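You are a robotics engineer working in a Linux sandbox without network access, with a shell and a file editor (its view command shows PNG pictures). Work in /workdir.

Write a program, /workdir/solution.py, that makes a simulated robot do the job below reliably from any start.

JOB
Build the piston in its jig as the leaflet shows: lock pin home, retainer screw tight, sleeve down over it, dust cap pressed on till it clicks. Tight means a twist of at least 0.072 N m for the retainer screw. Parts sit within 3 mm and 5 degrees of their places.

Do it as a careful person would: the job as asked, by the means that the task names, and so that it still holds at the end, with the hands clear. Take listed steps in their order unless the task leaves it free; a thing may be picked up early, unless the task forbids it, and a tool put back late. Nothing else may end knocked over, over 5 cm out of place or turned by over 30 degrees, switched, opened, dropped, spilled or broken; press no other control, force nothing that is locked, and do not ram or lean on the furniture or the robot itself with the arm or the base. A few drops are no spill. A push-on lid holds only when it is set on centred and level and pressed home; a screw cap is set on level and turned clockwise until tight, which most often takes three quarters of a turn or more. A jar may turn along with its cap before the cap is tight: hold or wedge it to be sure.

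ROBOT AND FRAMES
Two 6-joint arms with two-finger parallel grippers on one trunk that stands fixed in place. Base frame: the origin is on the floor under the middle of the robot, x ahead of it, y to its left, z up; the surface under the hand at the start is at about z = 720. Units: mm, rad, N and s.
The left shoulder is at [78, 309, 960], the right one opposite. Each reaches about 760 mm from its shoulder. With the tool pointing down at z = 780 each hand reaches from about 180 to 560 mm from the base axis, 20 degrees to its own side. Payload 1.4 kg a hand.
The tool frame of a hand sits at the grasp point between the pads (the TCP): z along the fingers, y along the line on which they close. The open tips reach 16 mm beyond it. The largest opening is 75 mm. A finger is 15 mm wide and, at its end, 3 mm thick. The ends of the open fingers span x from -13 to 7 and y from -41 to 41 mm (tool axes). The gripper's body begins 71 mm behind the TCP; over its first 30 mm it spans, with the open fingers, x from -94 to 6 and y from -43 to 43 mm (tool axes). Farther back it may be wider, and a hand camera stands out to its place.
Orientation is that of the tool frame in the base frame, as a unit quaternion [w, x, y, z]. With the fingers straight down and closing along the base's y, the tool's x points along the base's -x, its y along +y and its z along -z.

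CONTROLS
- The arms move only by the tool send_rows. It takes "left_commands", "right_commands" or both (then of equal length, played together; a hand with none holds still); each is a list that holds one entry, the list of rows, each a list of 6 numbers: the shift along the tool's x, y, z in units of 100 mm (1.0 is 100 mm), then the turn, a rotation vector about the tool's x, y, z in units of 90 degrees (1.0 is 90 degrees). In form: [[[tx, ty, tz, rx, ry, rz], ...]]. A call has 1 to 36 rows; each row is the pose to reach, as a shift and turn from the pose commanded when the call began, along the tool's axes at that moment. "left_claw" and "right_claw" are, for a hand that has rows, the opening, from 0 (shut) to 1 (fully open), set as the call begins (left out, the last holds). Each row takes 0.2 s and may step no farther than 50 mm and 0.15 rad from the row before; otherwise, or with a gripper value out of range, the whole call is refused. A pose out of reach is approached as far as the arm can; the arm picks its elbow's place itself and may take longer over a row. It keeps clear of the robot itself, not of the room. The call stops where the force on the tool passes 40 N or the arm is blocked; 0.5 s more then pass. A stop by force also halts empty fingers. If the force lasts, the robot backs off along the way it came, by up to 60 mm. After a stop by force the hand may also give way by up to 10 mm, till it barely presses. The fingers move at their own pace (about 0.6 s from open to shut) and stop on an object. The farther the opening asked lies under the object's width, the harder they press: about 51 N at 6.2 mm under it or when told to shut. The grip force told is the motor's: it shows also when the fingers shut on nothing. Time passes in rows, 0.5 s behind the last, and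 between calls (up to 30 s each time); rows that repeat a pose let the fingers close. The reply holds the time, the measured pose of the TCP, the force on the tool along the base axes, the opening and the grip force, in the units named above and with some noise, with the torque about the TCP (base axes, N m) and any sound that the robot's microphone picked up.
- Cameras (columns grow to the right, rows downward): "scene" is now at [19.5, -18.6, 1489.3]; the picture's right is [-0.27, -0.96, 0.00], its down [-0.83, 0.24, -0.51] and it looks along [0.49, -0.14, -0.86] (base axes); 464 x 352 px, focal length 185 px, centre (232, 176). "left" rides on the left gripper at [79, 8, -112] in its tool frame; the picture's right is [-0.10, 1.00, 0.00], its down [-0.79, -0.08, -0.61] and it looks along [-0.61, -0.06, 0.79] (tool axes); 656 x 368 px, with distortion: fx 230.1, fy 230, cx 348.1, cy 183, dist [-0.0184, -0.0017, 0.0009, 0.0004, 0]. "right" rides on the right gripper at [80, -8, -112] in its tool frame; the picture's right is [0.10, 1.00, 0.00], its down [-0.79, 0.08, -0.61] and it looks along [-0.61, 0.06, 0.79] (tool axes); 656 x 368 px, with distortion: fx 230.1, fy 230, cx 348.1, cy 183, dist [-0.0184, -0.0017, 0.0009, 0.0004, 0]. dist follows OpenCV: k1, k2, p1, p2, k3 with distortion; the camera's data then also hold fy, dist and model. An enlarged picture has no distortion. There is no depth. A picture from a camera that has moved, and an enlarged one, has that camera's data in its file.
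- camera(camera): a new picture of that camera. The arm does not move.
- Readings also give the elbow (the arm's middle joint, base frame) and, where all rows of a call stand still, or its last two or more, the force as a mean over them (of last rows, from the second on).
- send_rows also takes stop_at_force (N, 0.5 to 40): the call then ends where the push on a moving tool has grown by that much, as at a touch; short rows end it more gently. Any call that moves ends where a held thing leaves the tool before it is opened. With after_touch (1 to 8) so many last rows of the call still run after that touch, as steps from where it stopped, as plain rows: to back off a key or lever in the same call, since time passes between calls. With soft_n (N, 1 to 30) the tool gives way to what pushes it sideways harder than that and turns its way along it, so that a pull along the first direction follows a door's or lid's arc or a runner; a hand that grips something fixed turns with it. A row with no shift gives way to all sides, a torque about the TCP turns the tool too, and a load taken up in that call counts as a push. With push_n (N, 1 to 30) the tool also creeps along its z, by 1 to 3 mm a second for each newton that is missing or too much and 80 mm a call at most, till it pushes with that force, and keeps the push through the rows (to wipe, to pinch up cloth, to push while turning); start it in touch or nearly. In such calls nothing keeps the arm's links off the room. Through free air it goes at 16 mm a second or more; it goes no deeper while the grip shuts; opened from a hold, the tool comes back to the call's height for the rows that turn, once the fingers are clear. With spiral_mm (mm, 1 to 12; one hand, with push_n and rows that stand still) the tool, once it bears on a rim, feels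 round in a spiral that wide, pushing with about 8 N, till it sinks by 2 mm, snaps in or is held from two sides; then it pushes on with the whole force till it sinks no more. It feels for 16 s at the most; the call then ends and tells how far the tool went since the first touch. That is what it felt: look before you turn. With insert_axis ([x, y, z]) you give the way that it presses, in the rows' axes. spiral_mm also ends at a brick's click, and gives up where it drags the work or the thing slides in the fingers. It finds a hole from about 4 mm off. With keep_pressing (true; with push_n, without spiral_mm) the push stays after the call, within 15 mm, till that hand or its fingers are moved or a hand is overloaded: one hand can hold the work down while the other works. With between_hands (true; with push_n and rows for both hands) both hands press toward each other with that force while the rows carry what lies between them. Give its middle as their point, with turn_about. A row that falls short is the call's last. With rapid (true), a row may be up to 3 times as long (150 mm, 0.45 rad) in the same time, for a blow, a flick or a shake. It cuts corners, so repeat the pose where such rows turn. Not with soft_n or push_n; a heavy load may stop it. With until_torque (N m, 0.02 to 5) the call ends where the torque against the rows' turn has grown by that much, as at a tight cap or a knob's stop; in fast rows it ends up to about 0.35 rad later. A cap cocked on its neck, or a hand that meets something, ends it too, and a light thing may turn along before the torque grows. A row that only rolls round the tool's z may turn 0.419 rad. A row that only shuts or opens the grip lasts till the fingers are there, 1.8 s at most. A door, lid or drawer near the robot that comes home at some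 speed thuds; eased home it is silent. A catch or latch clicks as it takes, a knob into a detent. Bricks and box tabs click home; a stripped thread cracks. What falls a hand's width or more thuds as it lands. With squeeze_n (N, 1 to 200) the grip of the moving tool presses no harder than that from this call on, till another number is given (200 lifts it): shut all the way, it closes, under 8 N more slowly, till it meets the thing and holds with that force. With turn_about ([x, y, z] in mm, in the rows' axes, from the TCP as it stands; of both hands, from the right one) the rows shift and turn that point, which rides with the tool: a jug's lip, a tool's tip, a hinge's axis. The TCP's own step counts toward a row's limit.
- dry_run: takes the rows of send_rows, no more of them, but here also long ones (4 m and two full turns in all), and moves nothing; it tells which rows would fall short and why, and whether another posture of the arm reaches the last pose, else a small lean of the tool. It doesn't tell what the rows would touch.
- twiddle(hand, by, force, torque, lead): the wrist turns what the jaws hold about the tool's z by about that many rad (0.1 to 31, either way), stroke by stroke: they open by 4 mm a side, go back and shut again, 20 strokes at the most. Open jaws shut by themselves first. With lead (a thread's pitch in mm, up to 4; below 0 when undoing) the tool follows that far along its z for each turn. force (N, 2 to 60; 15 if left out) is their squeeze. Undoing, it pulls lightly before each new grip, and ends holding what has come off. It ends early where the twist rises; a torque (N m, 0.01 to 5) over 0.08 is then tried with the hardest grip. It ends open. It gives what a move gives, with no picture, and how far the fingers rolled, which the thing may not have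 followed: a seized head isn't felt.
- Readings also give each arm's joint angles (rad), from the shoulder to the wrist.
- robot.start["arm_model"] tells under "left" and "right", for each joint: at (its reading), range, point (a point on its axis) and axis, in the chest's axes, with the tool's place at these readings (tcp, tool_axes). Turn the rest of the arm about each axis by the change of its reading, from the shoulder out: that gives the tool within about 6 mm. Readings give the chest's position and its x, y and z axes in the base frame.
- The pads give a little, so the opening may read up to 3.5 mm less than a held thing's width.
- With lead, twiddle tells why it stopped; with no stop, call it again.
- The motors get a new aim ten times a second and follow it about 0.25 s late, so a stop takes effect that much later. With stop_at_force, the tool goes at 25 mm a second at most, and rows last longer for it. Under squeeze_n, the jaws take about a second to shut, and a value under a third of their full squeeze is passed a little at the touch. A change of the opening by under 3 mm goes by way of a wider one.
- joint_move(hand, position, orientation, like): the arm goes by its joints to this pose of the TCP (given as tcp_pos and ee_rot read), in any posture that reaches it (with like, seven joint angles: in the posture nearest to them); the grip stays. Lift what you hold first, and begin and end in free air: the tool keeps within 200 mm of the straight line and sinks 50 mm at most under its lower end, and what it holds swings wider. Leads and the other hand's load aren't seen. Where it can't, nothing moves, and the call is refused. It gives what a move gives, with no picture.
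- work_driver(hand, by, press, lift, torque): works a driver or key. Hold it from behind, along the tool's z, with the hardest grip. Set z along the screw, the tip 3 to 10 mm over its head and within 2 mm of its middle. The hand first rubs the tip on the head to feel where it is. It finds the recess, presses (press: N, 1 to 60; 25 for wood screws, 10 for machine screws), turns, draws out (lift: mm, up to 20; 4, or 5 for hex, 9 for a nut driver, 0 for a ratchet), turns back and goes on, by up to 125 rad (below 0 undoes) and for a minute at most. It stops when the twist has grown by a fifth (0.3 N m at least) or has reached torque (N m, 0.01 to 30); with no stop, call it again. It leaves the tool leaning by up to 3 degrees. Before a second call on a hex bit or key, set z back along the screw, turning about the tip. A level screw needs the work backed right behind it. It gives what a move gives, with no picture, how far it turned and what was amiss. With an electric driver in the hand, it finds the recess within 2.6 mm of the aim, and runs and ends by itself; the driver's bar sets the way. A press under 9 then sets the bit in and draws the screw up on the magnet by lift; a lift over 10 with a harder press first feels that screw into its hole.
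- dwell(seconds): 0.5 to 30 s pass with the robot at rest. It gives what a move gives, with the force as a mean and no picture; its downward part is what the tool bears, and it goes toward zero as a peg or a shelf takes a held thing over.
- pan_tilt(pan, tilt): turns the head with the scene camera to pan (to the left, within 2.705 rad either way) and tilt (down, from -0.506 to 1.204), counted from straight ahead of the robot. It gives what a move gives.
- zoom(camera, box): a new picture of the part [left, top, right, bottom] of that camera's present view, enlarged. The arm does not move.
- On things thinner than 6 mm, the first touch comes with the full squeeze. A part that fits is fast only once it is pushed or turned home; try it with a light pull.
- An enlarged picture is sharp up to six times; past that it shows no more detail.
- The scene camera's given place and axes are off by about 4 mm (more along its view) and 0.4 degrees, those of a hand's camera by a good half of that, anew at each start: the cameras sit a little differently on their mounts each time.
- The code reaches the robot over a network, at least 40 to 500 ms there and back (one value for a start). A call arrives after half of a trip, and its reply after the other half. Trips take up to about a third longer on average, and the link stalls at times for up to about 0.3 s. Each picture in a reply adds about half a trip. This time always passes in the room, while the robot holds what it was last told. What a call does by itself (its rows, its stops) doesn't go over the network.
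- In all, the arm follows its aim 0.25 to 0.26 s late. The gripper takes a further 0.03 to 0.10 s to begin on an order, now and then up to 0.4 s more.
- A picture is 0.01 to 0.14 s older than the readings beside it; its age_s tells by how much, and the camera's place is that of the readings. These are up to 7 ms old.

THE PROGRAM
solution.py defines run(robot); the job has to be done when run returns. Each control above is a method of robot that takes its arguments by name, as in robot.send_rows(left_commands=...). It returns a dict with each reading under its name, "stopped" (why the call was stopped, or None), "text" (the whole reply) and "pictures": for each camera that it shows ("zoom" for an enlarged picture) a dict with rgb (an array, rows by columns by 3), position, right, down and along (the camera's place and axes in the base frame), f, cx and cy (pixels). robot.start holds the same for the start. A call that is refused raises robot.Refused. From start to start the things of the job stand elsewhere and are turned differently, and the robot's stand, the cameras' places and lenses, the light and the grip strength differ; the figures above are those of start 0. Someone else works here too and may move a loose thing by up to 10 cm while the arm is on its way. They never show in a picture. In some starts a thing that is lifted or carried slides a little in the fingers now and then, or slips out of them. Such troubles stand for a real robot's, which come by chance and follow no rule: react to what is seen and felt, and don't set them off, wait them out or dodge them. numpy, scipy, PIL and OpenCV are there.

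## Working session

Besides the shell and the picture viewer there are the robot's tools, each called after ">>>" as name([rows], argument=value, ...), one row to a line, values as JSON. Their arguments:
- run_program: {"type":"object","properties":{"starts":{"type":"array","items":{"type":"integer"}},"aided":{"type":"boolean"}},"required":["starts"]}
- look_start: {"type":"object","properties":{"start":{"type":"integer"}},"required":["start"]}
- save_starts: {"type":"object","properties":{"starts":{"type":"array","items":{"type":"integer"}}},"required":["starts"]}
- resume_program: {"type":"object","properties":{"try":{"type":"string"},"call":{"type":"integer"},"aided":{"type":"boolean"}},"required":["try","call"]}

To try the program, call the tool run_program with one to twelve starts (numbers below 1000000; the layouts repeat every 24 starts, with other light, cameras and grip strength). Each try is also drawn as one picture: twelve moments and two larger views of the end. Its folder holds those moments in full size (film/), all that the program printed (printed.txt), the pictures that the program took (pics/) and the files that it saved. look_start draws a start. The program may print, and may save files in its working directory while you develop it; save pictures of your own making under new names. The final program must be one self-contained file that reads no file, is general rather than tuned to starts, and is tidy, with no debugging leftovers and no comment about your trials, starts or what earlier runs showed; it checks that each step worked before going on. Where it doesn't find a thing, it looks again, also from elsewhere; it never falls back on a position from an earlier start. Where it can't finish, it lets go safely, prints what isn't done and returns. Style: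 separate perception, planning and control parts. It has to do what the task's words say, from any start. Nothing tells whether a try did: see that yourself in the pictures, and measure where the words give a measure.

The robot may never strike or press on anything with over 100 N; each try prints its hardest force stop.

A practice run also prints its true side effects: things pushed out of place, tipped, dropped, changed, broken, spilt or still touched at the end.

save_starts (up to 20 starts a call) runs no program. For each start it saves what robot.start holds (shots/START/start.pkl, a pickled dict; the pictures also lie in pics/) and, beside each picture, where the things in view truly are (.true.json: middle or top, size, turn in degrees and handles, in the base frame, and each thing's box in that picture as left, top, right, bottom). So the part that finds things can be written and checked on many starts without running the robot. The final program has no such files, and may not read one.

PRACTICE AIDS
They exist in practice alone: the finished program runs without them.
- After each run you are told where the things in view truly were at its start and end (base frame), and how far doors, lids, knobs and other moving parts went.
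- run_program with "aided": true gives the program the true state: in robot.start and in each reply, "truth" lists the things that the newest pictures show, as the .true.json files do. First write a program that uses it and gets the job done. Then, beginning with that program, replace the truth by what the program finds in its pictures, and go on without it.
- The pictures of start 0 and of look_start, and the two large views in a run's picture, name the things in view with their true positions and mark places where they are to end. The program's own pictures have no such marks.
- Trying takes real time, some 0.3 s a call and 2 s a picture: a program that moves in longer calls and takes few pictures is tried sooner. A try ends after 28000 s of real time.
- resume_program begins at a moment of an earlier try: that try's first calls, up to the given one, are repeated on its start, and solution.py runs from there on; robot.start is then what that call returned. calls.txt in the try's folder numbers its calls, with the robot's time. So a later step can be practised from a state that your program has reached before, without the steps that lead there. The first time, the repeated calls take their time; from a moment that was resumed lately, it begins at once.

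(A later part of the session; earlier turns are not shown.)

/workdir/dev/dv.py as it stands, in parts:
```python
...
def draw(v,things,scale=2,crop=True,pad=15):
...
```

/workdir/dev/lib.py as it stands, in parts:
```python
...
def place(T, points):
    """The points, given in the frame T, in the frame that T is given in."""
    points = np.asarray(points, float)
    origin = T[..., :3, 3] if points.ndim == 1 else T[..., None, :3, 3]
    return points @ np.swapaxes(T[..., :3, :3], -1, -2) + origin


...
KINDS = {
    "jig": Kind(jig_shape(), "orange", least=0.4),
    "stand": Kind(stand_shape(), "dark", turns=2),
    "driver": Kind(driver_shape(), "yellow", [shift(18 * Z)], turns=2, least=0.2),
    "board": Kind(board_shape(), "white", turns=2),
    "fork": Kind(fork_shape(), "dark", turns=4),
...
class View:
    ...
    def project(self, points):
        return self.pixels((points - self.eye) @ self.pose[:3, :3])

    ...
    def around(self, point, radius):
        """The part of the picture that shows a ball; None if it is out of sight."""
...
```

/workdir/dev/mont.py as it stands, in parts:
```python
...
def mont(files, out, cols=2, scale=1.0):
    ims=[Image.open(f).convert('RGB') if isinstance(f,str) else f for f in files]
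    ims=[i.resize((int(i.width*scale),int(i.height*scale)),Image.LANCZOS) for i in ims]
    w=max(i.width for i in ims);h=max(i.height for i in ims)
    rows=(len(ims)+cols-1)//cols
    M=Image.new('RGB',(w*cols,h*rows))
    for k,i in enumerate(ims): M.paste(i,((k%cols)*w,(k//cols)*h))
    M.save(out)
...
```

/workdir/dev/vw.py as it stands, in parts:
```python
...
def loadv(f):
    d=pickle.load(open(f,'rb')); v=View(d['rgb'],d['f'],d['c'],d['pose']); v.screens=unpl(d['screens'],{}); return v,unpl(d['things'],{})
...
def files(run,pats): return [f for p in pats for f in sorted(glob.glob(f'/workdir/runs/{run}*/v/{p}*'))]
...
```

```bash
cd /workdir/dev; cat > z.py <<'E'
"""python3 z.py run pat x y z radius [scale] [-n]: crop around a point of the jig frame"""
from vw import *
a=sys.argv[1:]; no='-n' in a; a=[x for x in a if x!='-n']; ims=[]
P=np.array(list(map(float,a[2:5]))); R=float(a[5]); cols=int(a[6]) if len(a)>6 else 2
for f in files(a[0],a[1].split(',')):
    v,th=loadv(f); jig=[T for s,T in v.screens if s is KINDS['jig'].shape][0]; p=place(jig,P); w=v.around(p,R)
    if w is None: continue
    s=1300/cols/max(w.size); im=draw(w,[] if no else th,s,False)
    up=w.project(p+Z)-w.project(p); ims.append(im.rotate(np.degrees(np.arctan2(up[0],-up[1])),Image.BICUBIC)); print(f.split('/')[-1],end=' ')
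mont(ims,'/tmp/a.png',cols)
E
python3 z.py 022 '*c94_me_rod_r,*c82_me_rod_r,*c217_me_rod_r' 0 0 85 25 3 -n
```

```text
015_c94_me_rod_r.pkl 016_c94_me_rod_r.pkl 011_c82_me_rod_r.pkl 012_c82_me_rod_r.pkl 071_c217_me_rod_r.pkl 072_c217_me_rod_r.pkl 
```

View /tmp/a.png

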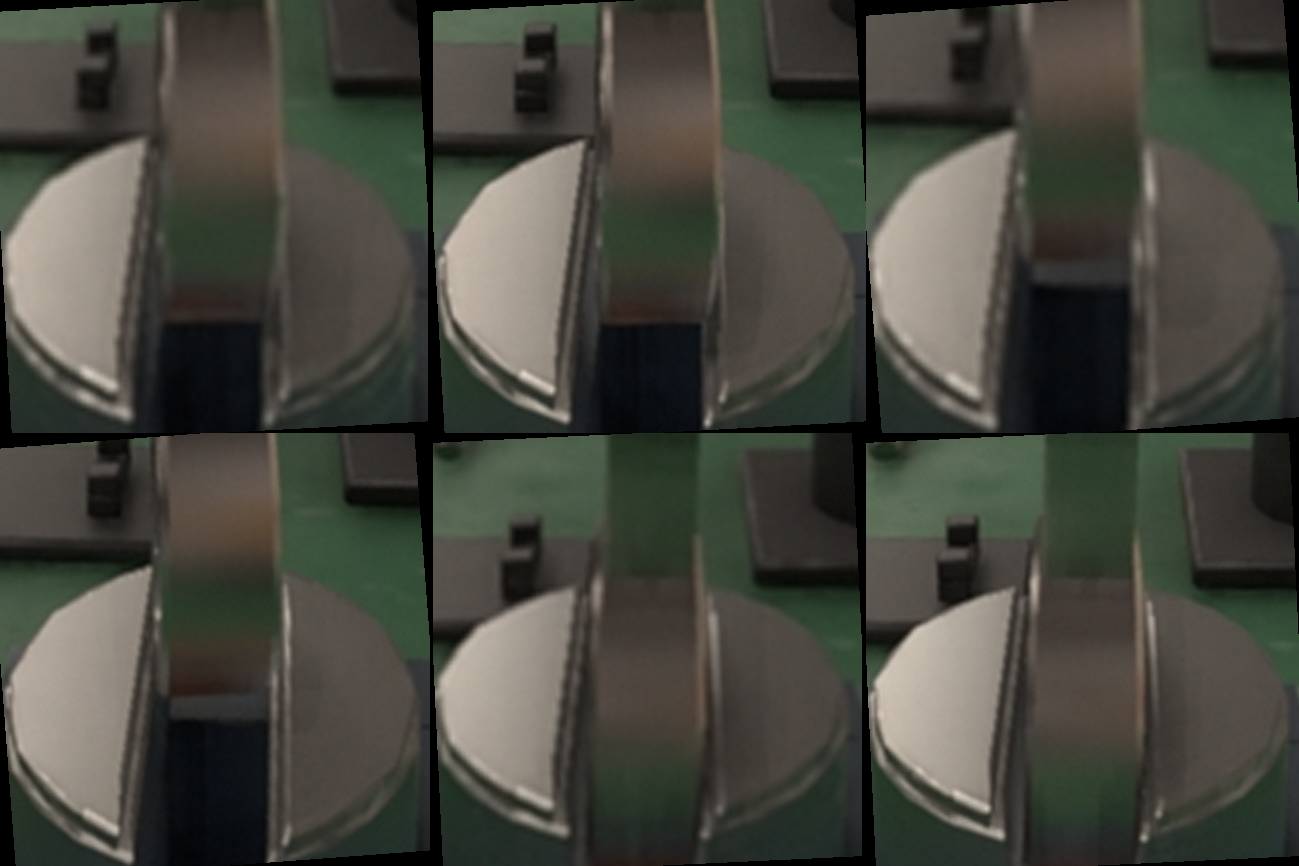

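```bash
cd /workdir; grep -v -E "reg |load |seated" runs/022_start0/printed.txt | cut -c1-130 | sed -n '151,290p'
```

```text
[289 647s] measure pin tip [  2.46   1.26 -67.52] axis [-0.35 -0.06] spin -9.9
[290 653s] line l off [ 0.62 -0.49 -0.12] rot [ 0.04  0.22 -0.56]
[292 658s] line_up True lead 0 miss [ 0.2  -0.91  0.27 -0.64 -0.08  0.33]
[296 658s] measure pin tip [  2.12  -1.82 -59.2 ] axis [ 1.29 -1.11] spin -9.3
[297 665s] line_up True lead 0 miss [-0.13  0.33 -0.78 -0.43 -0.3  -0.37]
[301 665s] measure pin tip [  4.    -5.6  -62.58] axis [ 4.33 -1.42] spin -9.4
[302 671s] line l off [-0.06  2.49 -6.89] rot [0.52 0.74 0.01]
[303 672s] line l off [-1.72  2.14 -3.19] rot [ 0.37  0.4  -0.11]
[306 679s] line l off [-2.83  0.38 -2.31] rot [ 0.54  0.34 -0.85]
[307 681s] line_up True lead 0 miss [ 0.    0.6   0.25 -0.16  0.73 -0.16]
[311 681s] measure pin tip [ -0.95  -6.1  -60.6 ] axis [-0.56 -0.71] spin -9.8
[312 687s] line_up True lead 0 miss [ 0.88 -0.51 -0.22 -0.39  0.31 -0.13]
[313 689s] advance (1.5,) off [-1.52  2.09 -0.03] rot [ 0.42 -0.27  0.36]
[314 691s]   lean F 0.0 off [-0.79  0.    0.47] rot [ 0.51  0.3  -0.79] read [-2.8  3.7  1.2]
[315 693s]   lean F 0.0 off [-0.16  1.25  1.18] rot [ 0.16  0.05 -0.03] read [-4.4  3.7  0.4]
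[316 695s]   lean F 0.0 off [-1.1  -0.18  0.23] rot [ 0.39  0.03 -0.73] read [-3.6  3.8  0.2]
[317 697s]   lean F 0.0 off [-0.63  0.98  0.99] rot [ 0.2   0.04 -0.18] read [-4.4  4.1  0.1]
[317 697s] feed True left -0.4
[322 698s] measure pin tip [  0.8   -1.27 -22.77] axis [ 1.11 -1.35] spin -9.6
== checkpoint in_pin call 322 t 698 cpu 113
[324 705s] jaws l 32.8 -> 32.6
[325 708s] line l off [ 0.7  -1.32  1.02] rot [-0.07 -0.16 -0.6 ]
[329 708s] inspect pin [  1.32   1.02 -22.77   1.75   1.02   0.38] edges [0.56 0.38]
== checkpoint set_pin call 329 t 708 cpu 115
[329 708s] push left cost 4.1 z [ 0.93 -0.29 -0.23] y [0.32 0.29 0.9 ] lever [0.63]
[331 717s] jaws l 0 -> 0.0
[334 729s] line l off [ 0.1  -1.18  2.38] rot [-0.07 -0.19 -0.11]
[337 736s] line_up True lead 0 miss [-0.   -0.04  0.16 -0.05 -0.24 -0.05]
[338 738s]   lean F 0.0 off [-0.79  2.39 -1.7 ] rot [0.56 0.2  0.17] read [ 0.1 -0.8  0.6]
[339 740s]   lean F 0.0 off [-0.88 -1.33  0.25] rot [ 0.29  0.01 -0.51] read [-2.5  2.7  1.8]
[340 742s]   lean F 0.0 off [-0.94 -0.76  1.39] rot [ 0.01 -0.04 -0.05] read [-2.4  1.9  4. ]
[341 744s]   lean F 0.0 off [-1.86 -2.36  0.66] rot [ 0.23  0.24 -0.29] read [-1.4  2.7  2.3]
[342 746s]   lean F 0.0 off [-0.89 -1.71  1.55] rot [ 0.32  0.08 -0.32] read [-2.   3.1  2.3]
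[343 748s]   lean F 0.0 off [-2.74 -0.82 -1.05] rot [ 0.23  0.19 -0.33] read [-2.3  3.6  2.8]
[344 750s]   lean F 0.0 off [-5.8  -1.88 -2.23] rot [ 0.6   0.4  -0.37] read [-6.4  4.2  3.5]
[345 754s]   lean F 1.0 off [-1.2   2.3   0.87] rot [ 0.79 -0.35  0.34] read [-1.3 -2.6 -2.1]
[346 757s]   lean F 2.5 off [-1.74  1.16  0.15] rot [-0.52 -0.06  0.5 ] read [-5.9  3.1  0.9]
[347 761s]   lean F 4.8 off [-0.99  1.96  2.11] rot [ 0.61 -0.43  0.42] read [-6.1  0.3 -3.4]
[348 764s]   lean F 2.9 off [-4.99  0.52 -0.57] rot [ 0.51 -0.48  0.31] read [-9.9  5.2  4.2]
[349 768s]   lean F 5.3 off [-1.23  2.13  0.58] rot [ 0.78 -0.67  0.76] read [-7.3  0.2 -3.8]
[350 771s]   lean F 8.9 off [-0.69  2.93  0.96] rot [ 0.68 -0.71  0.93] read [-10.4  -0.8  -2.8]
[351 775s]   lean F 5.3 off [-3.89  1.55  0.67] rot [ 1.18 -0.63  0.41] read [-9.8  2.7 -2.4]
[352 779s]   lean F 9.0 off [-0.92  3.13  1.26] rot [ 0.9  -0.68  0.94] read [-10.3  -1.4  -5. ]
[353 782s]   lean F 5.4 off [-3.52  1.88  1.16] rot [ 0.86 -0.52  0.65] read [-9.1 -0.2 -2.3]
[354 786s]   lean F 9.1 off [-1.46  3.12  1.71] rot [ 0.87 -0.62  1.05] read [-9.9  0.6 -4.3]
[355 789s]   lean F 14.7 off [-0.21  4.46  2.3 ] rot [ 1.   -0.76  1.19] read [-14.9  -1.   -5.4]
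[355 789s] feed True left 0.5
[357 793s] line l off [-0.4   1.56 -0.06] rot [-0.2  -0.03  0.49]
[362 801s] inspect pin [ 0.38  0.26  0.07 -1.7   1.55 -0.  ] edges [0.56 0.44]
== checkpoint pin call 362 t 801 cpu 120
[362 801s] choose seal right hold 0 seat cost 1.9 spare 18 tilt 14 slope 0 | tilt 15 slope 0
[365 815s] jaws r 75.0 -> 74.5
[367 818s] examine seal right True moved [-0.33 -1.01  0.  ] turn [-0.04  0.32  0.05] dz 0.4 scores [0.58]
[368 821s] line r off [ 2.97 -0.23 -0.07] rot [ 0.08 -0.52 -0.11]
[369 823s] line r off [-1.95  1.23 -1.39] rot [ 0.1  -0.01 -0.04]
[370 824s] line r off [-0.66  1.36 -0.48] rot [ 0.12  0.18 -0.02]
[371 827s] line_up True lead 1 miss [ 0.15  0.25 -0.1  -0.1  -0.09  0.23]
[372 829s] advance () off [-0.79 -0.3  -0.33] rot [ 0.21  0.32 -0.43]
[373 831s] jaws r 0 -> 48.2
[374 834s] line r off [-1.69  0.21 -0.83] rot [ 0.11  0.34 -0.01]
== checkpoint has_seal call 375 t 834 cpu 121
[381 849s] measure seal tip [ 1.63  2.24 19.35] axis [-1.41 -0.14] spin -140.9
[382 853s] line r off [-0.64 -0.72 -3.44] rot [-0.02  0.45 -0.06]
[384 858s] line_up True lead 1 miss [-0.13  0.17 -0.65 -0.8   0.19  0.11]
[388 858s] measure seal tip [-2.81 -1.42 10.4 ] axis [0.57 0.29] spin -139.9
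[392 871s] line_up True lead 1 miss [ 0.87  0.67 -0.51 -0.15  0.1  -0.05]
[396 871s] measure seal tip [-0.5  -0.26  8.68] axis [0.17 0.95] spin -139.9
[403 890s] line r off [ 1.53 -0.36 -2.32] rot [ 0.07 -0.31 -0.13]
[406 898s] line_up True lead 1 miss [ 1.36  0.57  0.65 -0.38 -0.59 -0.23]
[410 898s] measure seal tip [0.25 0.9  3.98] axis [-0.22  0.71] spin -139.8
[414 910s] line_up True lead 1 miss [-0.72  0.02 -0.23 -0.72 -0.19 -0.21]
[415 912s] advance (1.5,) off [ 0.33 -0.28  3.68] rot [0.68 0.38 0.19]
[416 914s] advance (4,) off [-0.52 -0.08 -0.7 ] rot [0.53 1.03 0.21]
[416 914s] feed True left 0.3
[421 916s] measure seal tip [0.31 0.42 0.56] axis [-0.75  0.64] spin -139.9
== checkpoint in_seal call 421 t 916 cpu 129
[423 922s] jaws r 58.8 -> 59.3
[424 925s] line r off [-1.15 -0.36 -2.31] rot [-0.04  0.35 -0.1 ]
[428 925s] inspect seal [ 0.12 -0.59  0.25  1.33  0.76  0.09] edges [0.55 0.56]
== checkpoint seal call 428 t 925 cpu 131
[428 925s] choose retainer right hold 0 seat cost 2.6 spare 18 tilt 19 slope 0 | tilt 18 slope 1
[430 936s] jaws r 75.0 -> 75.1
[432 940s] examine retainer right True moved [-0.9   0.73  0.  ] turn [-0.17  0.04  0.04] dz 1.4 scores [0.69]
[433 943s] line r off [ 0.63 -0.2   3.54] rot [ 0.03 -0.57 -0.01]
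[434 945s] line r off [-0.56 -0.02 -0.04] rot [ 0.12  0.06 -0.07]
[436 950s] line_up True lead 1 miss [ 0.34  0.01 -0.27 -0.18 -0.09  0.29]
[437 952s] advance () off [-0.86 -0.19 -0.39] rot [ 0.35  0.35 -0.47]
[438 955s] jaws r 0 -> 43.1
[439 957s] line r off [ 1.36 -0.43  1.17] rot [-0.   -0.06 -0.04]
== checkpoint has_retainer call 440 t 957 cpu 131
[446 974s] measure retainer tip [-0.79 -0.35 18.45] axis [ 5.46 -1.05] spin 0.1
[447 983s] line r off [ 0.5   0.75 -1.44] rot [-0.12  0.36 -0.29]
[450 990s] line r off [-0.2   1.2  -1.41] rot [ 0.2  -0.05 -0.18]
[455 1003s] line_up True lead 1 miss [-0.74  0.56  0.3   0.37  0.43  1.11]
[459 1003s] measure retainer tip [ 1.73 -1.91  7.57] axis [-0.69  0.63] spin -1.2
[464 1018s] line_up True lead 1 miss [ 1.08 -0.19  0.02  0.16  0.46  0.56]
[468 1018s] measure retainer tip [-0.18 -0.59  7.05] axis [-0.67  0.6 ] spin -0.7
[469 1022s] line_up True lead 1 miss [ 0.59 -0.3   0.17 -0.12  0.47  0.09]
[473 1022s] measure retainer tip [ 0.64 -0.44  7.38] axis [-0.83  0.19] spin -0.1
[473 1022s] line_up False lead 1 miss [ 0.38  0.72  0.07 -0.25  0.29  0.09]
[474 1026s] advance (1.5,) off [1.18 0.16 6.18] rot [ 0.26 -0.78  0.02]
[475 1028s] advance (4,) off [1.49 0.6  6.28] rot [ 0.25 -0.72  0.05]
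[476 1030s]   lean F 0.0 off [0.74 0.72 0.54] rot [-0.11  0.24  0.09] read [-4.6 -1.5 -0.8]
[476 1030s] feed True left -1.5
[480 1030s] measure retainer tip [ 0.02 -0.38 10.14] axis [0.29 0.49] spin -0.1
[485 1046s] line_up True lead 1 miss [-0.76 -0.77  0.37  0.7  -0.09  0.18]
[489 1046s] measure retainer tip [ 2.02 -0.85  7.37] axis [0.02 0.16] spin -0.3
[492 1056s] line_up True lead 1 miss [ 0.6  -0.99 -0.14 -0.01 -0.45  1.05]
[496 1056s] measure retainer tip [1.04 0.36 7.63] axis [-0.01 -0.25] spin -1.0
[502 1073s] line_up True lead 1 miss [ 0.89  0.75 -0.18  0.13 -0.37 -0.52]
[506 1073s] measure retainer tip [ 1.54 -0.4   7.46] axis [-0.29  0.2 ] spin 0.6
[506 1073s] line_up False lead 1 miss [-1.08 -0.75  0.56  0.09 -0.11 -0.57]
[507 1077s] advance (1.5,) off [1.11 1.21 6.12] rot [-0.09 -0.22  0.68]
[508 1079s] advance (4,) off [1.36 1.49 5.97] rot [-0.15 -0.04  0.74]
[509 1081s]   lean F 0.0 off [ 0.56  0.32 -0.16] rot [ 0.16 -0.2  -0.49] read [ 3.5  1.1 -1.2]
[509 1081s] feed True left -0.9
[513 1081s] measure retainer tip [ 0.63  0.58 10.61] axis [ 0.08 -0.17] spin -0.5
[519 1100s] line_up True lead 1 miss [-0.42  0.77 -0.05  0.69 -0.39 -0.41]
[523 1100s] measure retainer tip [ 1.11 -1.74  6.91] axis [-0.03  0.58] spin 0.3
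[529 1118s] line_up True lead 1 miss [ 0.42  0.12 -0.1   0.17 -0.01  0.34]
[533 1118s] measure retainer tip [ 0.63 -0.41  7.21] axis [-0.25  0.2 ] spin -0.5
[533 1118s] line_up False lead 1 miss [ 0.36  0.64  0.14  0.14 -0.15  0.46]
[534 1122s] advance (1.5,) off [1.1  0.06 6.46] rot [-0.03 -0.25 -0.38]
[535 1124s] advance (4,) off [ 2.07 -0.18  6.25] rot [-0.15  0.01 -0.41]
[536 1126s]   lean F 0.0 off [2.24 2.02 2.37] rot [ 0.19 -0.68  0.02] read [5.2 1.3 0.3]
[536 1126s] feed True left -3.4
[540 1126s] measure retainer tip [ 2.03 -0.81 12.8 ] axis [-0.6   0.29] spin -0.2
[545 1142s] line_up True lead 1 miss [-0.84 -0.08  0.15  0.06 -0.18  0.46]
[549 1142s] measure retainer tip [2.22 0.5  6.96] axis [-0.23 -0.04] spin -0.4
[550 1147s] line_up True lead 1 miss [ 0.4   0.97  0.07  0.36 -0.3  -0.84]
[554 1147s] measure retainer tip [0.83 0.1  6.93] axis [0.04 0.29] spin 0.9
[554 1147s] line_up False lead 1 miss [ 0.66 -0.7   0.26  0.37 -0.3  -0.94]
[555 1151s] advance (1.5,) off [1.   1.27 6.34] rot [-0.29 -0.15  1.15]
[556 1153s] advance (4,) off [1.08 1.44 6.28] rot [-0.34 -0.1   1.15]
[557 1155s]   lean F 0.0 off [1.17 0.34 1.51] rot [ 0.05 -0.34 -0.2 ] read [ 3.4  0.8 -0.8]
[557 1155s] feed True left -2.5
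[561 1155s] measure retainer tip [ 1.1   0.56 11.91] axis [-0.18  0.01] spin -0.2
[571 1183s] line_up True lead 1 miss [-3.18 -2.42  0.65 -0.15  0.27 -0.02]
[575 1183s] measure retainer tip [ 3.6  -1.1   7.33] axis [-0.85  0.36] spin 0.0
[578 1193s] line_up True lead 1 miss [ 0.92  0.26  0.02 -0.14  0.12  0.25]
```

```bash
cd /workdir/dev; python3 z.py 022 '*c428_done_seal,*c473_me,*c648_me' 0 0 95 32 4
```

```text
147_c428_done_seal_r.pkl 148_c428_done_seal_r.pkl 149_c428_done_seal_l.pkl 150_c428_done_seal_l.pkl 165_c473_me_retainer_r.pkl 166_c473_me_retainer_r.pkl 167_c473_me_retainer_l.pkl 168_c473_me_retainer_l.pkl 237_c648_me_retainer_r.pkl 238_c648_me_retainer_r.pkl 239_c648_me_retainer_l.pkl 240_c648_me_retainer_l.pkl 
```

View /tmp/a.png

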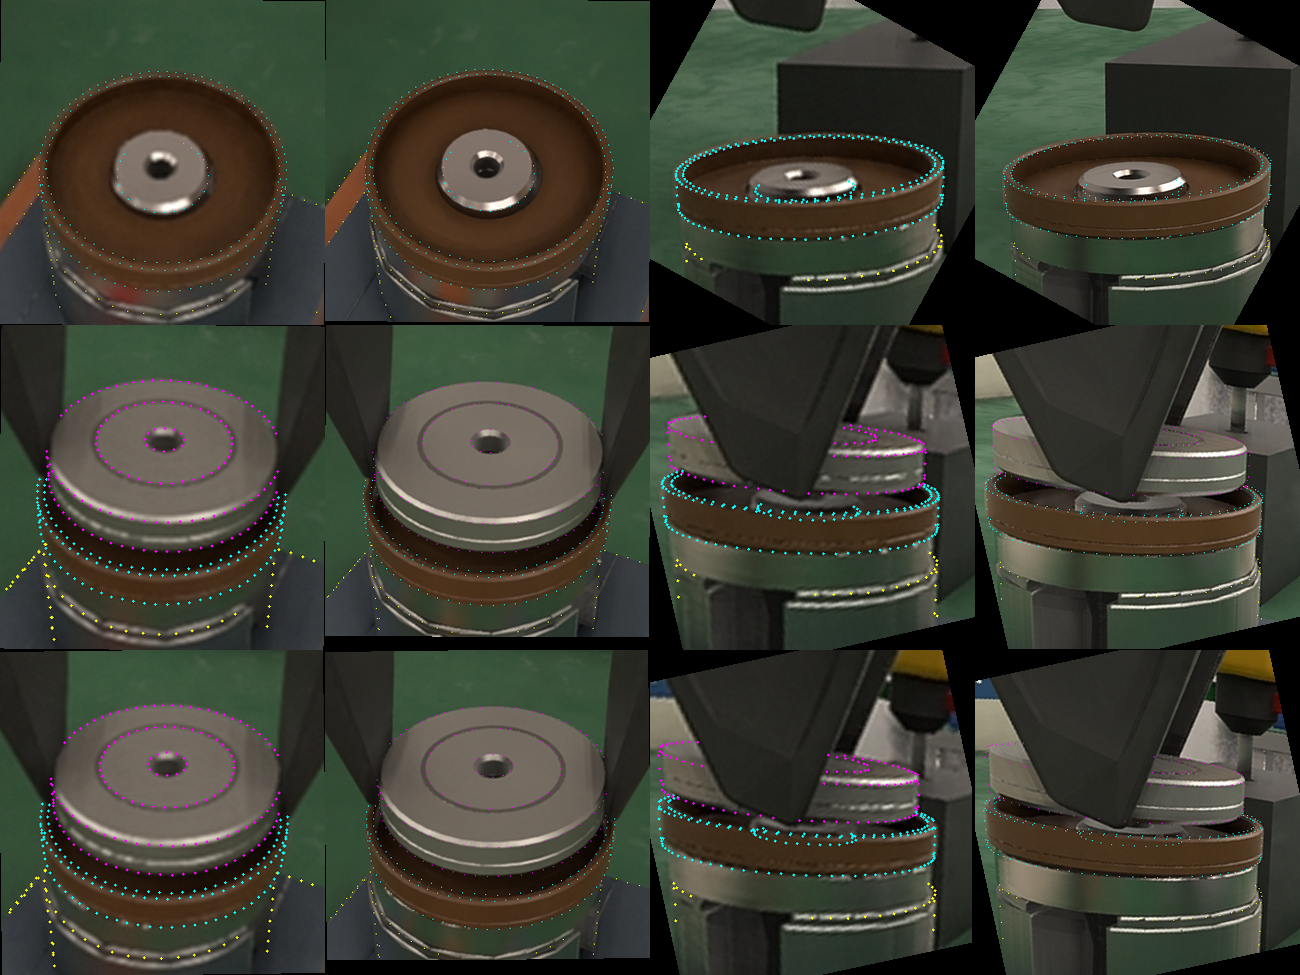

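```bash
cd /workdir; ls; wc -l src/*.py dev/*.py; cat build.py
```

```text
build.py
dev
pics
runs
shots
solution.py
src
start0
    17 src/00_head.py
   104 src/10_geometry.py
   119 src/20_shapes.py
   178 src/21_things.py
    77 src/22_kinematics.py
   155 src/23_parts.py
    98 src/24_arm_model.py
   242 src/30_vision.py
    89 src/31_find.py
   178 src/32_eyes.py
   139 src/40_planner.py
   153 src/41_grasps.py
   231 src/50_arm.py
    75 src/60_job.py
   132 src/61_handling.py
    20 dev/a1.py
    15 dev/a2.py
    23 dev/a3.py
    68 dev/a4.py
     4 dev/a5.py
    47 dev/a6.py
    27 dev/a7.py
    20 dev/a8.py
    76 dev/calib.py
    57 dev/dv.py
    23 dev/e1.py
    10 dev/e2.py
    15 dev/e_base.py
    30 dev/e_ilc.py
    30 dev/e_ilc2.py
    31 dev/e_single.py
    30 dev/e_survey.py
    78 dev/ex.py
   112 dev/harness.py
    25 dev/jigm.py
    47 dev/kin.py
  2015 dev/lib.py
    12 dev/mont.py
    12 dev/off.py
    50 dev/parts.py
     9 dev/setp.py
    12 dev/t1.py
    18 dev/t10.py
    10 dev/t11.py
    10 dev/t2.py
    28 dev/t3.py
     4 dev/t4.py
    22 dev/t5.py
    11 dev/t6.py
     9 dev/t7.py
    13 dev/t8.py
    17 dev/t9.py
   142 dev/vis.py
    29 dev/vw.py
    10 dev/z.py
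  5208 total
"""python3 build.py [devscript]  -> solution.py (src/*.py joined; a dev script is appended if given)"""
import glob,sys
text="\n\n\n".join(open(f).read().strip("\n") for f in sorted(glob.glob('/workdir/src/*.py')))+"\n"
open('/workdir/dev/lib.py','w').write(text)
if len(sys.argv)>1 and sys.argv[1]=='lib': sys.exit()
for f in sys.argv[1:]: text+="\n\n"+open(f).read()
open('/workdir/solution.py','w').write(text)
print(len(text.splitlines()),'lines')
```

```bash
cd /workdir; cat src/00_head.py src/10_geometry.py src/20_shapes.py src/21_things.py
```

```text
"""Builds the sleeved piston in its jig, in the order of the leaflet.

The file has five parts: geometry, models, perception, planning and control; the job itself comes last.
Lengths are in mm and angles in rad. The world frame is the base frame, set true on the jig.
"""
import functools
import itertools

import cv2
import numpy as np
from scipy.sparse.csgraph import dijkstra
from scipy.spatial import ConvexHull
from scipy.spatial.transform import Rotation


class Trouble(Exception):
    """A step did not work and may be tried again."""
# ======================================================================================================
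# Geometry
# ======================================================================================================

X, Y, Z = np.eye(3)
CROSS = np.array([np.cross(np.eye(3), axis).ravel() for axis in (X, Y, Z)])
DEG = np.pi / 180
norm = np.linalg.norm


def unit(v):
    v = np.asarray(v, float)
    return v / np.maximum(norm(v, axis=-1, keepdims=True), 1e-12)


def wrap(angle):
    return (angle + np.pi) % (2 * np.pi) - np.pi


def bearing(v):
    return np.arctan2(v[..., 1], v[..., 0])


def rotation(vector):
    vector = np.asarray(vector, float)
    angle = norm(vector, axis=-1)[..., None, None]
    K = (unit(vector) @ CROSS).reshape(vector.shape[:-1] + (3, 3))
    return np.eye(3) + np.sin(angle) * K + (1 - np.cos(angle)) * K @ K


def rotation_vector(R):
    return Rotation.from_matrix(R.reshape(-1, 3, 3)).as_rotvec().reshape(R.shape[:-1])


def frame(R=np.eye(3), p=(0, 0, 0)):
    """A pose, or a stack of poses, as 4 x 4 matrices."""
    R, p = np.asarray(R, float), np.asarray(p, float)
    T = np.zeros(np.broadcast_shapes(R.shape[:-2], p.shape[:-1]) + (4, 4))
    T[..., :3, :3], T[..., :3, 3], T[..., 3, 3] = R, p, 1
    return T


def shift(p):
    return frame(p=p)


def spin(axis, angle):
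    return frame(rotation(np.multiply.outer(angle, axis)))


def inv(T):
    R = np.swapaxes(T[..., :3, :3], -1, -2)
    return frame(R, -(R @ T[..., :3, 3:])[..., 0])


def place(T, points):
    """The points, given in the frame T, in the frame that T is given in."""
    points = np.asarray(points, float)
    origin = T[..., :3, 3] if points.ndim == 1 else T[..., None, :3, 3]
    return points @ np.swapaxes(T[..., :3, :3], -1, -2) + origin


def twist(x):
    x = np.asarray(x, float)
    return frame(rotation(x[..., 3:]), x[..., :3])


def untwist(T):
    return np.concatenate([T[..., :3, 3], rotation_vector(T[..., :3, :3])], -1)


def adjoint(T):
    """Carries a small twist from the frame T into the frame that T is given in."""
    R = T[:3, :3]
    return np.block([[R, np.cross(T[:3, 3], R.T).T], [np.zeros((3, 3)), R]])


def turn_between(a, b):
    axis = np.cross(a, b)
    return rotation(unit(axis) * np.arctan2(norm(axis), np.dot(a, b)))


def angle_between(a, b):
    return np.arccos(np.clip(np.sum(unit(a) * unit(b), -1), -1, 1))


def between(A, B, count):
    """Poses on the straight way from A to B, both included."""
    t = np.linspace(0, 1, count + 1)[:, None]
    turn = rotation_vector(B[:3, :3] @ A[:3, :3].T)
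    return frame(rotation(t * turn) @ A[:3, :3], A[:3, 3] + t * (B[:3, 3] - A[:3, 3]))


DOWN = spin(Y, np.pi)


def leaning(heading, tilt):
    """A tool with level jaws: straight down, then leaned by tilt toward heading, away from its camera."""
    return spin(Z, heading) @ spin(Y, -np.asarray(tilt)) @ DOWN


def grid(*axes):
    """All combinations of the values, one array for each axis."""
    return [a.ravel() for a in np.meshgrid(*axes, indexing="ij")]
# ======================================================================================================
# Models
# ======================================================================================================

HERE = np.eye(4)
ALONG_X = spin(Y, np.pi / 2)


def ring(radius, z, count, arc=(0, 2 * np.pi)):
    a = arc[0] + (arc[1] - arc[0]) * (np.arange(count) + 0.5) / count
    return np.c_[radius * np.cos(a), radius * np.sin(a), np.full(count, z)]


def spaced(a, b, gap):
    count = max(2, round(norm(np.subtract(b, a)) / gap))
    return np.linspace(a, b, 2 * count + 1)[1::2]


class Hull:
    """A convex body that blocks the view."""

    def __init__(self, corners, shrink=0.35):
        self.corners = np.asarray(corners, float)
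        planes = np.unique(ConvexHull(self.corners).equations.round(5), axis=0)
        self.normals, self.offsets = planes[:, :3], planes[:, 3] + shrink

    def hides(self, eye, points):
        a, b = self.normals @ eye + self.offsets, points @ self.normals.T + self.offsets
        t = a / np.where(abs(a - b) < 1e-9, 1e-9, a - b)
        enters, leaves = np.where((a > 0) & (b <= 0), t, 0).max(1), np.where((a <= 0) & (b > 0), t, 1).min(1)
        return (enters < leaves) & ~((a > 0) & (b > 0)).any(1)


class Prism:
    """A box whose upright edges are rounded, up to a cylinder; it is what the hands keep clear of."""

    def __init__(self, pose, half, corner=0.0):
        self.pose, self.half, self.corner = pose, np.asarray(half, float), corner

    def moved(self, T):
        return Prism(T @ self.pose, self.half, self.corner)

    def distance(self, points):
        out = abs((points - self.pose[:3, 3]) @ self.pose[:3, :3]) - self.half + [self.corner, self.corner, 0]
        side = norm(np.maximum(out[..., :2], 0), axis=-1) + np.minimum(out[..., :2].max(-1), 0) - self.corner
        return np.hypot(np.maximum(side, 0), np.maximum(out[..., 2], 0)) + np.minimum(np.maximum(side, out[..., 2]), 0)


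class Shape:
    """The edges, coloured surfaces and solid bodies of a thing, in its own frame."""

    def __init__(self, gap=2.0):
        self.gap = gap
        self.edge_rows = np.zeros((0, 7))
        self.spots, self.spot_colours = np.zeros((0, 3)), []
        self.skin = np.zeros((0, 3))
        self.walls, self.hulls, self.prisms = [], [], []

    def edge(self, points, ways, weight):
        if weight:
            self.edge_rows = np.vstack([self.edge_rows, np.c_[points, ways, np.full(len(points), weight)]])

    def line(self, a, b, weight=1.0):
        points = spaced(a, b, self.gap)
        self.edge(points, np.tile(unit(np.subtract(b, a)), (len(points), 1)), weight)

    def circle(self, radius, z, weight=1.0, T=HERE, arc=(0, 2 * np.pi)):
        points = ring(radius, z, max(10, round(radius * (arc[1] - arc[0]) / self.gap)), arc)
        self.edge(place(T, points), unit(np.cross(Z, points)) @ T[:3, :3].T, weight)

    def paint(self, colour, points):
        if colour:
            self.spots = np.vstack([self.spots, points])
            self.spot_colours += [colour] * len(points)

    def drum(self, radius, bottom, top, colour=None, rims=(1, 1), T=HERE, bore=0.0, opaque=True):
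        self.circle(radius, bottom, rims[0], T)
        self.circle(radius, top, rims[1], T)
        self.walls.append((radius, spaced(bottom, top, self.gap), T))
        rims = np.vstack([ring(radius, bottom, 24), ring(radius, top, 24)])
        if opaque:
            self.hulls.append(Hull(place(T, rims)))
        self.prisms.append(Prism(T @ shift((bottom + top) / 2 * Z), [radius, radius, (top - bottom) / 2], radius))
        count = max(6, round(radius / self.gap))
        side = np.vstack([ring(radius, z, count) for z in spaced(bottom, top, 5 * self.gap)])
        ends = [ring(r, z, count) for r in spaced(bore, radius, 5 * self.gap) for z in (bottom, top)]
        self.paint(colour, place(T, np.vstack([side] + ends * opaque)))
        self.skin = np.vstack([self.skin, place(T, np.vstack([rims[::2], side[::2]]))])

    def block(self, low, high, colour=None, corner=0.0, weights=(1, 1, 1)):
        """weights: of the lower, the upright and the upper edges."""
        low, high = np.array(low, float), np.array(high, float)
        corners = np.array(list(itertools.product(*zip(low, high))))
        for a, b in itertools.combinations(corners, 2):
            if np.count_nonzero(a - b) == 1:
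                trim = unit(b - a) * max(corner, 1) * (a[2] == b[2])
                self.line(a + trim, b - trim, weights[1 if a[2] != b[2] else 0 if a[2] == low[2] else 2])
        self.hulls.append(Hull(corners))
        self.prisms.append(Prism(shift((low + high) / 2), (high - low) / 2, corner))
        steps = np.array(list(itertools.product([0, 0.2, 0.5, 0.8, 1], repeat=3)))
        self.paint(colour, low + steps[(steps % 1 == 0).sum(1) == 1] * (high - low))
        self.skin = np.vstack([self.skin, low + steps[(steps % 1 == 0).sum(1) > 1] * (high - low)])

    def edges(self, eye):
        """Rows of point, direction and weight, with the outlines of the round bodies as seen from eye."""
        rows = [self.edge_rows]
        for radius, heights, T in self.walls:
            local = (eye - T[:3, 3]) @ T[:3, :3]
            away = max(np.hypot(local[0], local[1]), 1e-6)
            for a in bearing(local) + np.array([-1, 1]) * np.arccos(min(1, radius / away)):
                points = place(T, [radius * np.cos(a), radius * np.sin(a), 0]) + heights[:, None] * T[:3, 2]
                rows.append(np.c_[points, np.tile(np.r_[T[:3, 2], away > 1.05 * radius], (len(points), 1))])
        return np.vstack(rows)

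    def hides(self, eye, points):
        hidden = np.zeros(len(points), bool)
        for hull in self.hulls:
            hidden |= hull.hides(eye, points)
        return hidden
TABLE = 720.0
PEDESTALS = {"seal": -25.0, "retainer": 55.0}


def jig_shape():
    """From the foot of the post; the pin's hole faces -x and the slot runs along y."""
    s = Shape(3.0)
    s.block([-62.5, -65.5, 0], [50.6, 65.5, 10.1], "orange", 6, (0.3, 0, 1))
    s.block([-30.84, -34.96, 10.1], [30.84, 34.96, 57.7], "blue")
    for x in (-59.8, -48):
        s.line([x, -33, 10.1], [x, 33, 10.1])
    for y in (-33, 33):
        s.line([-59.8, y, 10.1], [-48, y, 10.1])
    for radius in (9.17, 5.36):
        s.circle(radius, -30.84, 1.5, shift(33.5 * Z) @ ALONG_X)
    s.drum(23.75, 57.7, 80, rims=(0, 0))
    for middle, z in itertools.product((0, np.pi), (57.7, 80)):
        s.circle(23.75, z, arc=(middle - 1.15, middle + 1.15))
    for x in (-7.74, 7.74):
        s.line([x, -19, 80], [x, 19, 80])
    return s


def rod_shape(disc=23.55, thick=7.1, boss=8.1, top=12.1, drop=46.3, eye=19.4, half=6.1, race=13.3, hub=8.0,
              bore=5.85, wide=9.9, narrow=5.7, bend=8.0, web=4.1, tap=2.7):
    """From the underside of the disc, z toward the boss, x along the eye's bore."""
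    s = Shape()
    s.drum(disc, 0, thick, "metal", bore=8)
    s.drum(boss, thick, top, rims=(0.5, 1))
    s.circle(tap, top)
    E = shift(-drop * Z) @ ALONG_X
    s.drum(eye, -half, half, "metal", T=E, bore=6)
    for x in (-half, half):
        for radius, weight in ((race, 1), (hub, 1), (bore, 0.5)):
            s.circle(radius, x, weight, E)
    side = [(wide, 0), (wide, -bend), (narrow, 18.5 - drop)]
    for x, y in itertools.product((-web, web), (-1, 1)):
        for (y0, z0), (y1, z1) in zip(side, side[1:]):
            s.line([x, y * y0, z0], [x, y * y1, z1])
    s.hulls.append(Hull([[x, y * w, z] for x in (-web, web) for y in (-1, 1) for w, z in side]))
    s.prisms.append(Prism(shift(-14 * Z), [web, wide, 14]))
    return s


def pin_shape(shaft=5.05, length=57.0, point=4.1, knob=11.4, back=23.3, chamfer=1.6, face=10.05):
    """From the knob's shoulder, z toward the point."""
    s = Shape(1.6)
    s.drum(shaft, 0, length - 1.2, "metal", rims=(0.5, 0))
    s.circle(point, length)
    s.drum(knob, chamfer - back, -chamfer, "red", rims=(0.6, 0.6))
    s.circle(face, -back)
    s.circle(face, 0)
    return s


def seal_shape(outer=24.4, inner=23.0, height=7.0, hole=9.2, floor=2.4, foot=24.3):
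    s = Shape()
    s.drum(outer, 0, height, "brown", rims=(0, 1), opaque=False)
    s.circle(foot, 0)
    s.circle(inner, height, 0.5)
    s.circle(hole, floor)
    s.hulls.append(Hull(np.vstack([ring(outer, 0, 24), ring(outer, floor, 24)])))
    s.paint("brown", np.vstack([ring(r, floor, 16) for r in (13, 19)]))
    return s


def retainer_shape(radius=22.35, low=0.5, high=7.25, top=7.9, groove=13.0, hole=3.75):
    s = Shape()
    s.drum(radius, low, high, "grey", bore=5)
    s.circle(groove, top, 0.7)
    s.circle(hole, top, 2)
    return s


def screw_shape(shank=2.42, length=11.4, head=4.4, rim=3.0, crown=3.64, top=3.95, recess=2.8):
    """From the underside of the head, z toward the recess."""
    s = Shape(0.7)
    s.drum(shank, -length, 0, "metal", rims=(1, 0))
    s.drum(head, 0, rim, "metal")
    s.circle(crown, top, 0.5)
    s.circle(recess, top, 0.5)
    return s


def sleeve_shape(body=27.8, flange=29.6, height=52.2, under=48.7, mouth=27.1):
    s = Shape(2.5)
    s.drum(body, 0, under, "dark", rims=(1, 0), bore=25)
    s.drum(flange, under, height, rims=(0.5, 1))
    s.circle(mouth, height)
    return s


def cap_shape(brim=29.9, under=4.8, upper=6.4, knob=10.9, shoulder=17.2, crown=9.35, top=19.0, plug=24.5):
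    s = Shape()
    s.drum(plug, 0, under, rims=(0.5, 0))
    s.drum(brim, under, upper, "red", bore=10)
    s.drum(knob, upper, shoulder, "red", rims=(0.5, 0.7))
    s.circle(crown, top, 0.5)
    return s


def board_shape(long=95.0, wide=45.0, thick=12.0):
    s = Shape(5.0)
    s.block([-long, -wide, 0], [long, wide, thick], "white", 6, (0.3, 0, 1))
    s.prisms += [Prism(shift([x, 0, 16]), [17, 17, 5], 17) for x in PEDESTALS.values()]
    return s


def stand_shape(deep=35.0, wide=52.5, height=70.0):
    """The block that holds the driver."""
    s = Shape(4.0)
    s.block([-deep, -wide, 0], [deep, wide, height], "dark", weights=(1, 0.6, 1))
    return s


def fork_shape(half=36.0, thick=5.5, post=17.2, height=75.0):
    s = Shape(4.0)
    s.block([-half, -half, 0], [half, half, thick], "dark", 2, (1, 0, 0.6))
    s.drum(post, thick, height, "dark", rims=(0.3, 0.6))
    return s


def rest_shape(long=41.0, wide=22.0, thick=3.0):
    s = Shape(4.0)
    s.block([-long, -wide, 0], [long, wide, thick], "dark", 2, (1, 0, 0.6))
    s.prisms.append(Prism(shift(8 * Z), [long - 5, 14, 8]))
    return s


def driver_shape(deep=21.0, wide=21.0, low=99.5, top=208.0, fillet=7.3, panel=12.6, panel_low=114.3, panel_top=177.6,
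                 nose=14.1, chin=82.1, neck=74.0, collar=6.8, bit=3.2, taper=6.0):
    """From the point of the bit, z up the body; the way bar runs along x."""
    s = Shape(2.5)
    inner = np.array(list(itertools.product((fillet - deep, deep - fillet), (fillet - wide, wide - fillet),
                                            (low + fillet, top - fillet))))
    ball = unit(list(itertools.product((0, 0.45, 1), repeat=3))[1:]) * fillet
    s.hulls.append(Hull(np.vstack([c + ball * np.sign(c - inner.mean(0)) for c in inner]), 0.1))
    for a, b in itertools.combinations(inner, 2):
        if np.count_nonzero(a - b) == 1:
            s.walls.append((fillet, spaced(0, norm(b - a), s.gap), frame(turn_between(Z, unit(b - a)), a)))
    s.prisms += [Prism(shift((low + top) / 2 * Z), [deep, wide, (top - low) / 2], fillet),
                 Prism(shift(90 * Z), [27, 4, 5])]
    s.paint("yellow", [[x * deep, y, z] for x in (-1, 1) for y in (-12, 0, 12) for z in spaced(low, top, 15)])
    s.paint("yellow", [[x, y * wide, z] for x in (-15, 15) for y in (-1, 1) for z in spaced(low, top, 15)])
    s.skin = np.array([[x * deep, y * wide, z] for x in (-1, 1) for y in (-1, 1) for z in np.linspace(low, top, 6)])
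    for y in (-wide, wide):
        corners = [[-panel, y, panel_low], [panel, y, panel_low], [panel, y, panel_top], [-panel, y, panel_top]]
        for a, b in zip(corners, np.roll(corners, 1, 0)):
            s.line(a, b, 1.5)
    s.drum(nose, chin, low, rims=(0.3, 0))
    s.hulls.append(Hull(np.vstack([ring(nose, chin, 16), ring(collar, neck, 16)])))
    s.circle(collar, neck, 0.5)
    s.drum(bit, taper, neck, rims=(0, 0))
    s.skin = np.vstack([s.skin, [0, 0, 0]])
    return s


@functools.lru_cache(None)
def hand_shape(opening):
    """The fingers and the gripper's body in the tool's frame; the fingers' straight side faces the hand's camera."""
    s = Shape(1.5)
    front, back, tip, knee = 6.6, -5.8, 16.0, -10.7
    for side in (-1, 1):
        def at(x, out, z):
            return [x, side * (opening / 2 + out), z]

        s.line(at(front, 0.3, tip), at(front, 2.3, tip), 3)
        s.line(at(front - 1.5, 0, tip), at(back + 1, 0, tip), 2)
        s.line(at(back - 2, 0, tip - 2), at(-45, 1, -33))
        s.line(at(front, 2.8, tip - 1), at(front, 7.5, knee))
        s.line(at(front, 7.5, knee), at(front, 19.9, -40))
        end = ((front, tip, 2.6), (back, tip, 2.6), (-28, knee, 3), (front, knee, 7.5))
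        root = ((front, knee, 7.5), (-28, knee, 3), (-80, -71, 9), (front, -40, 19.9), (front, -71, 27))
        s.hulls.append(Hull([at(x, out, z) for x, z, wide in end for out in (0, wide)]))
        s.hulls.append(Hull([at(x, out, z) for x, z, wide in root for out in (1, wide)]))
    s.hulls.append(Hull(list(itertools.product((-94, 6), (-43, 43), (-71, -101)))))
    s.skin = s.edge_rows[:, :3]
    return s
```

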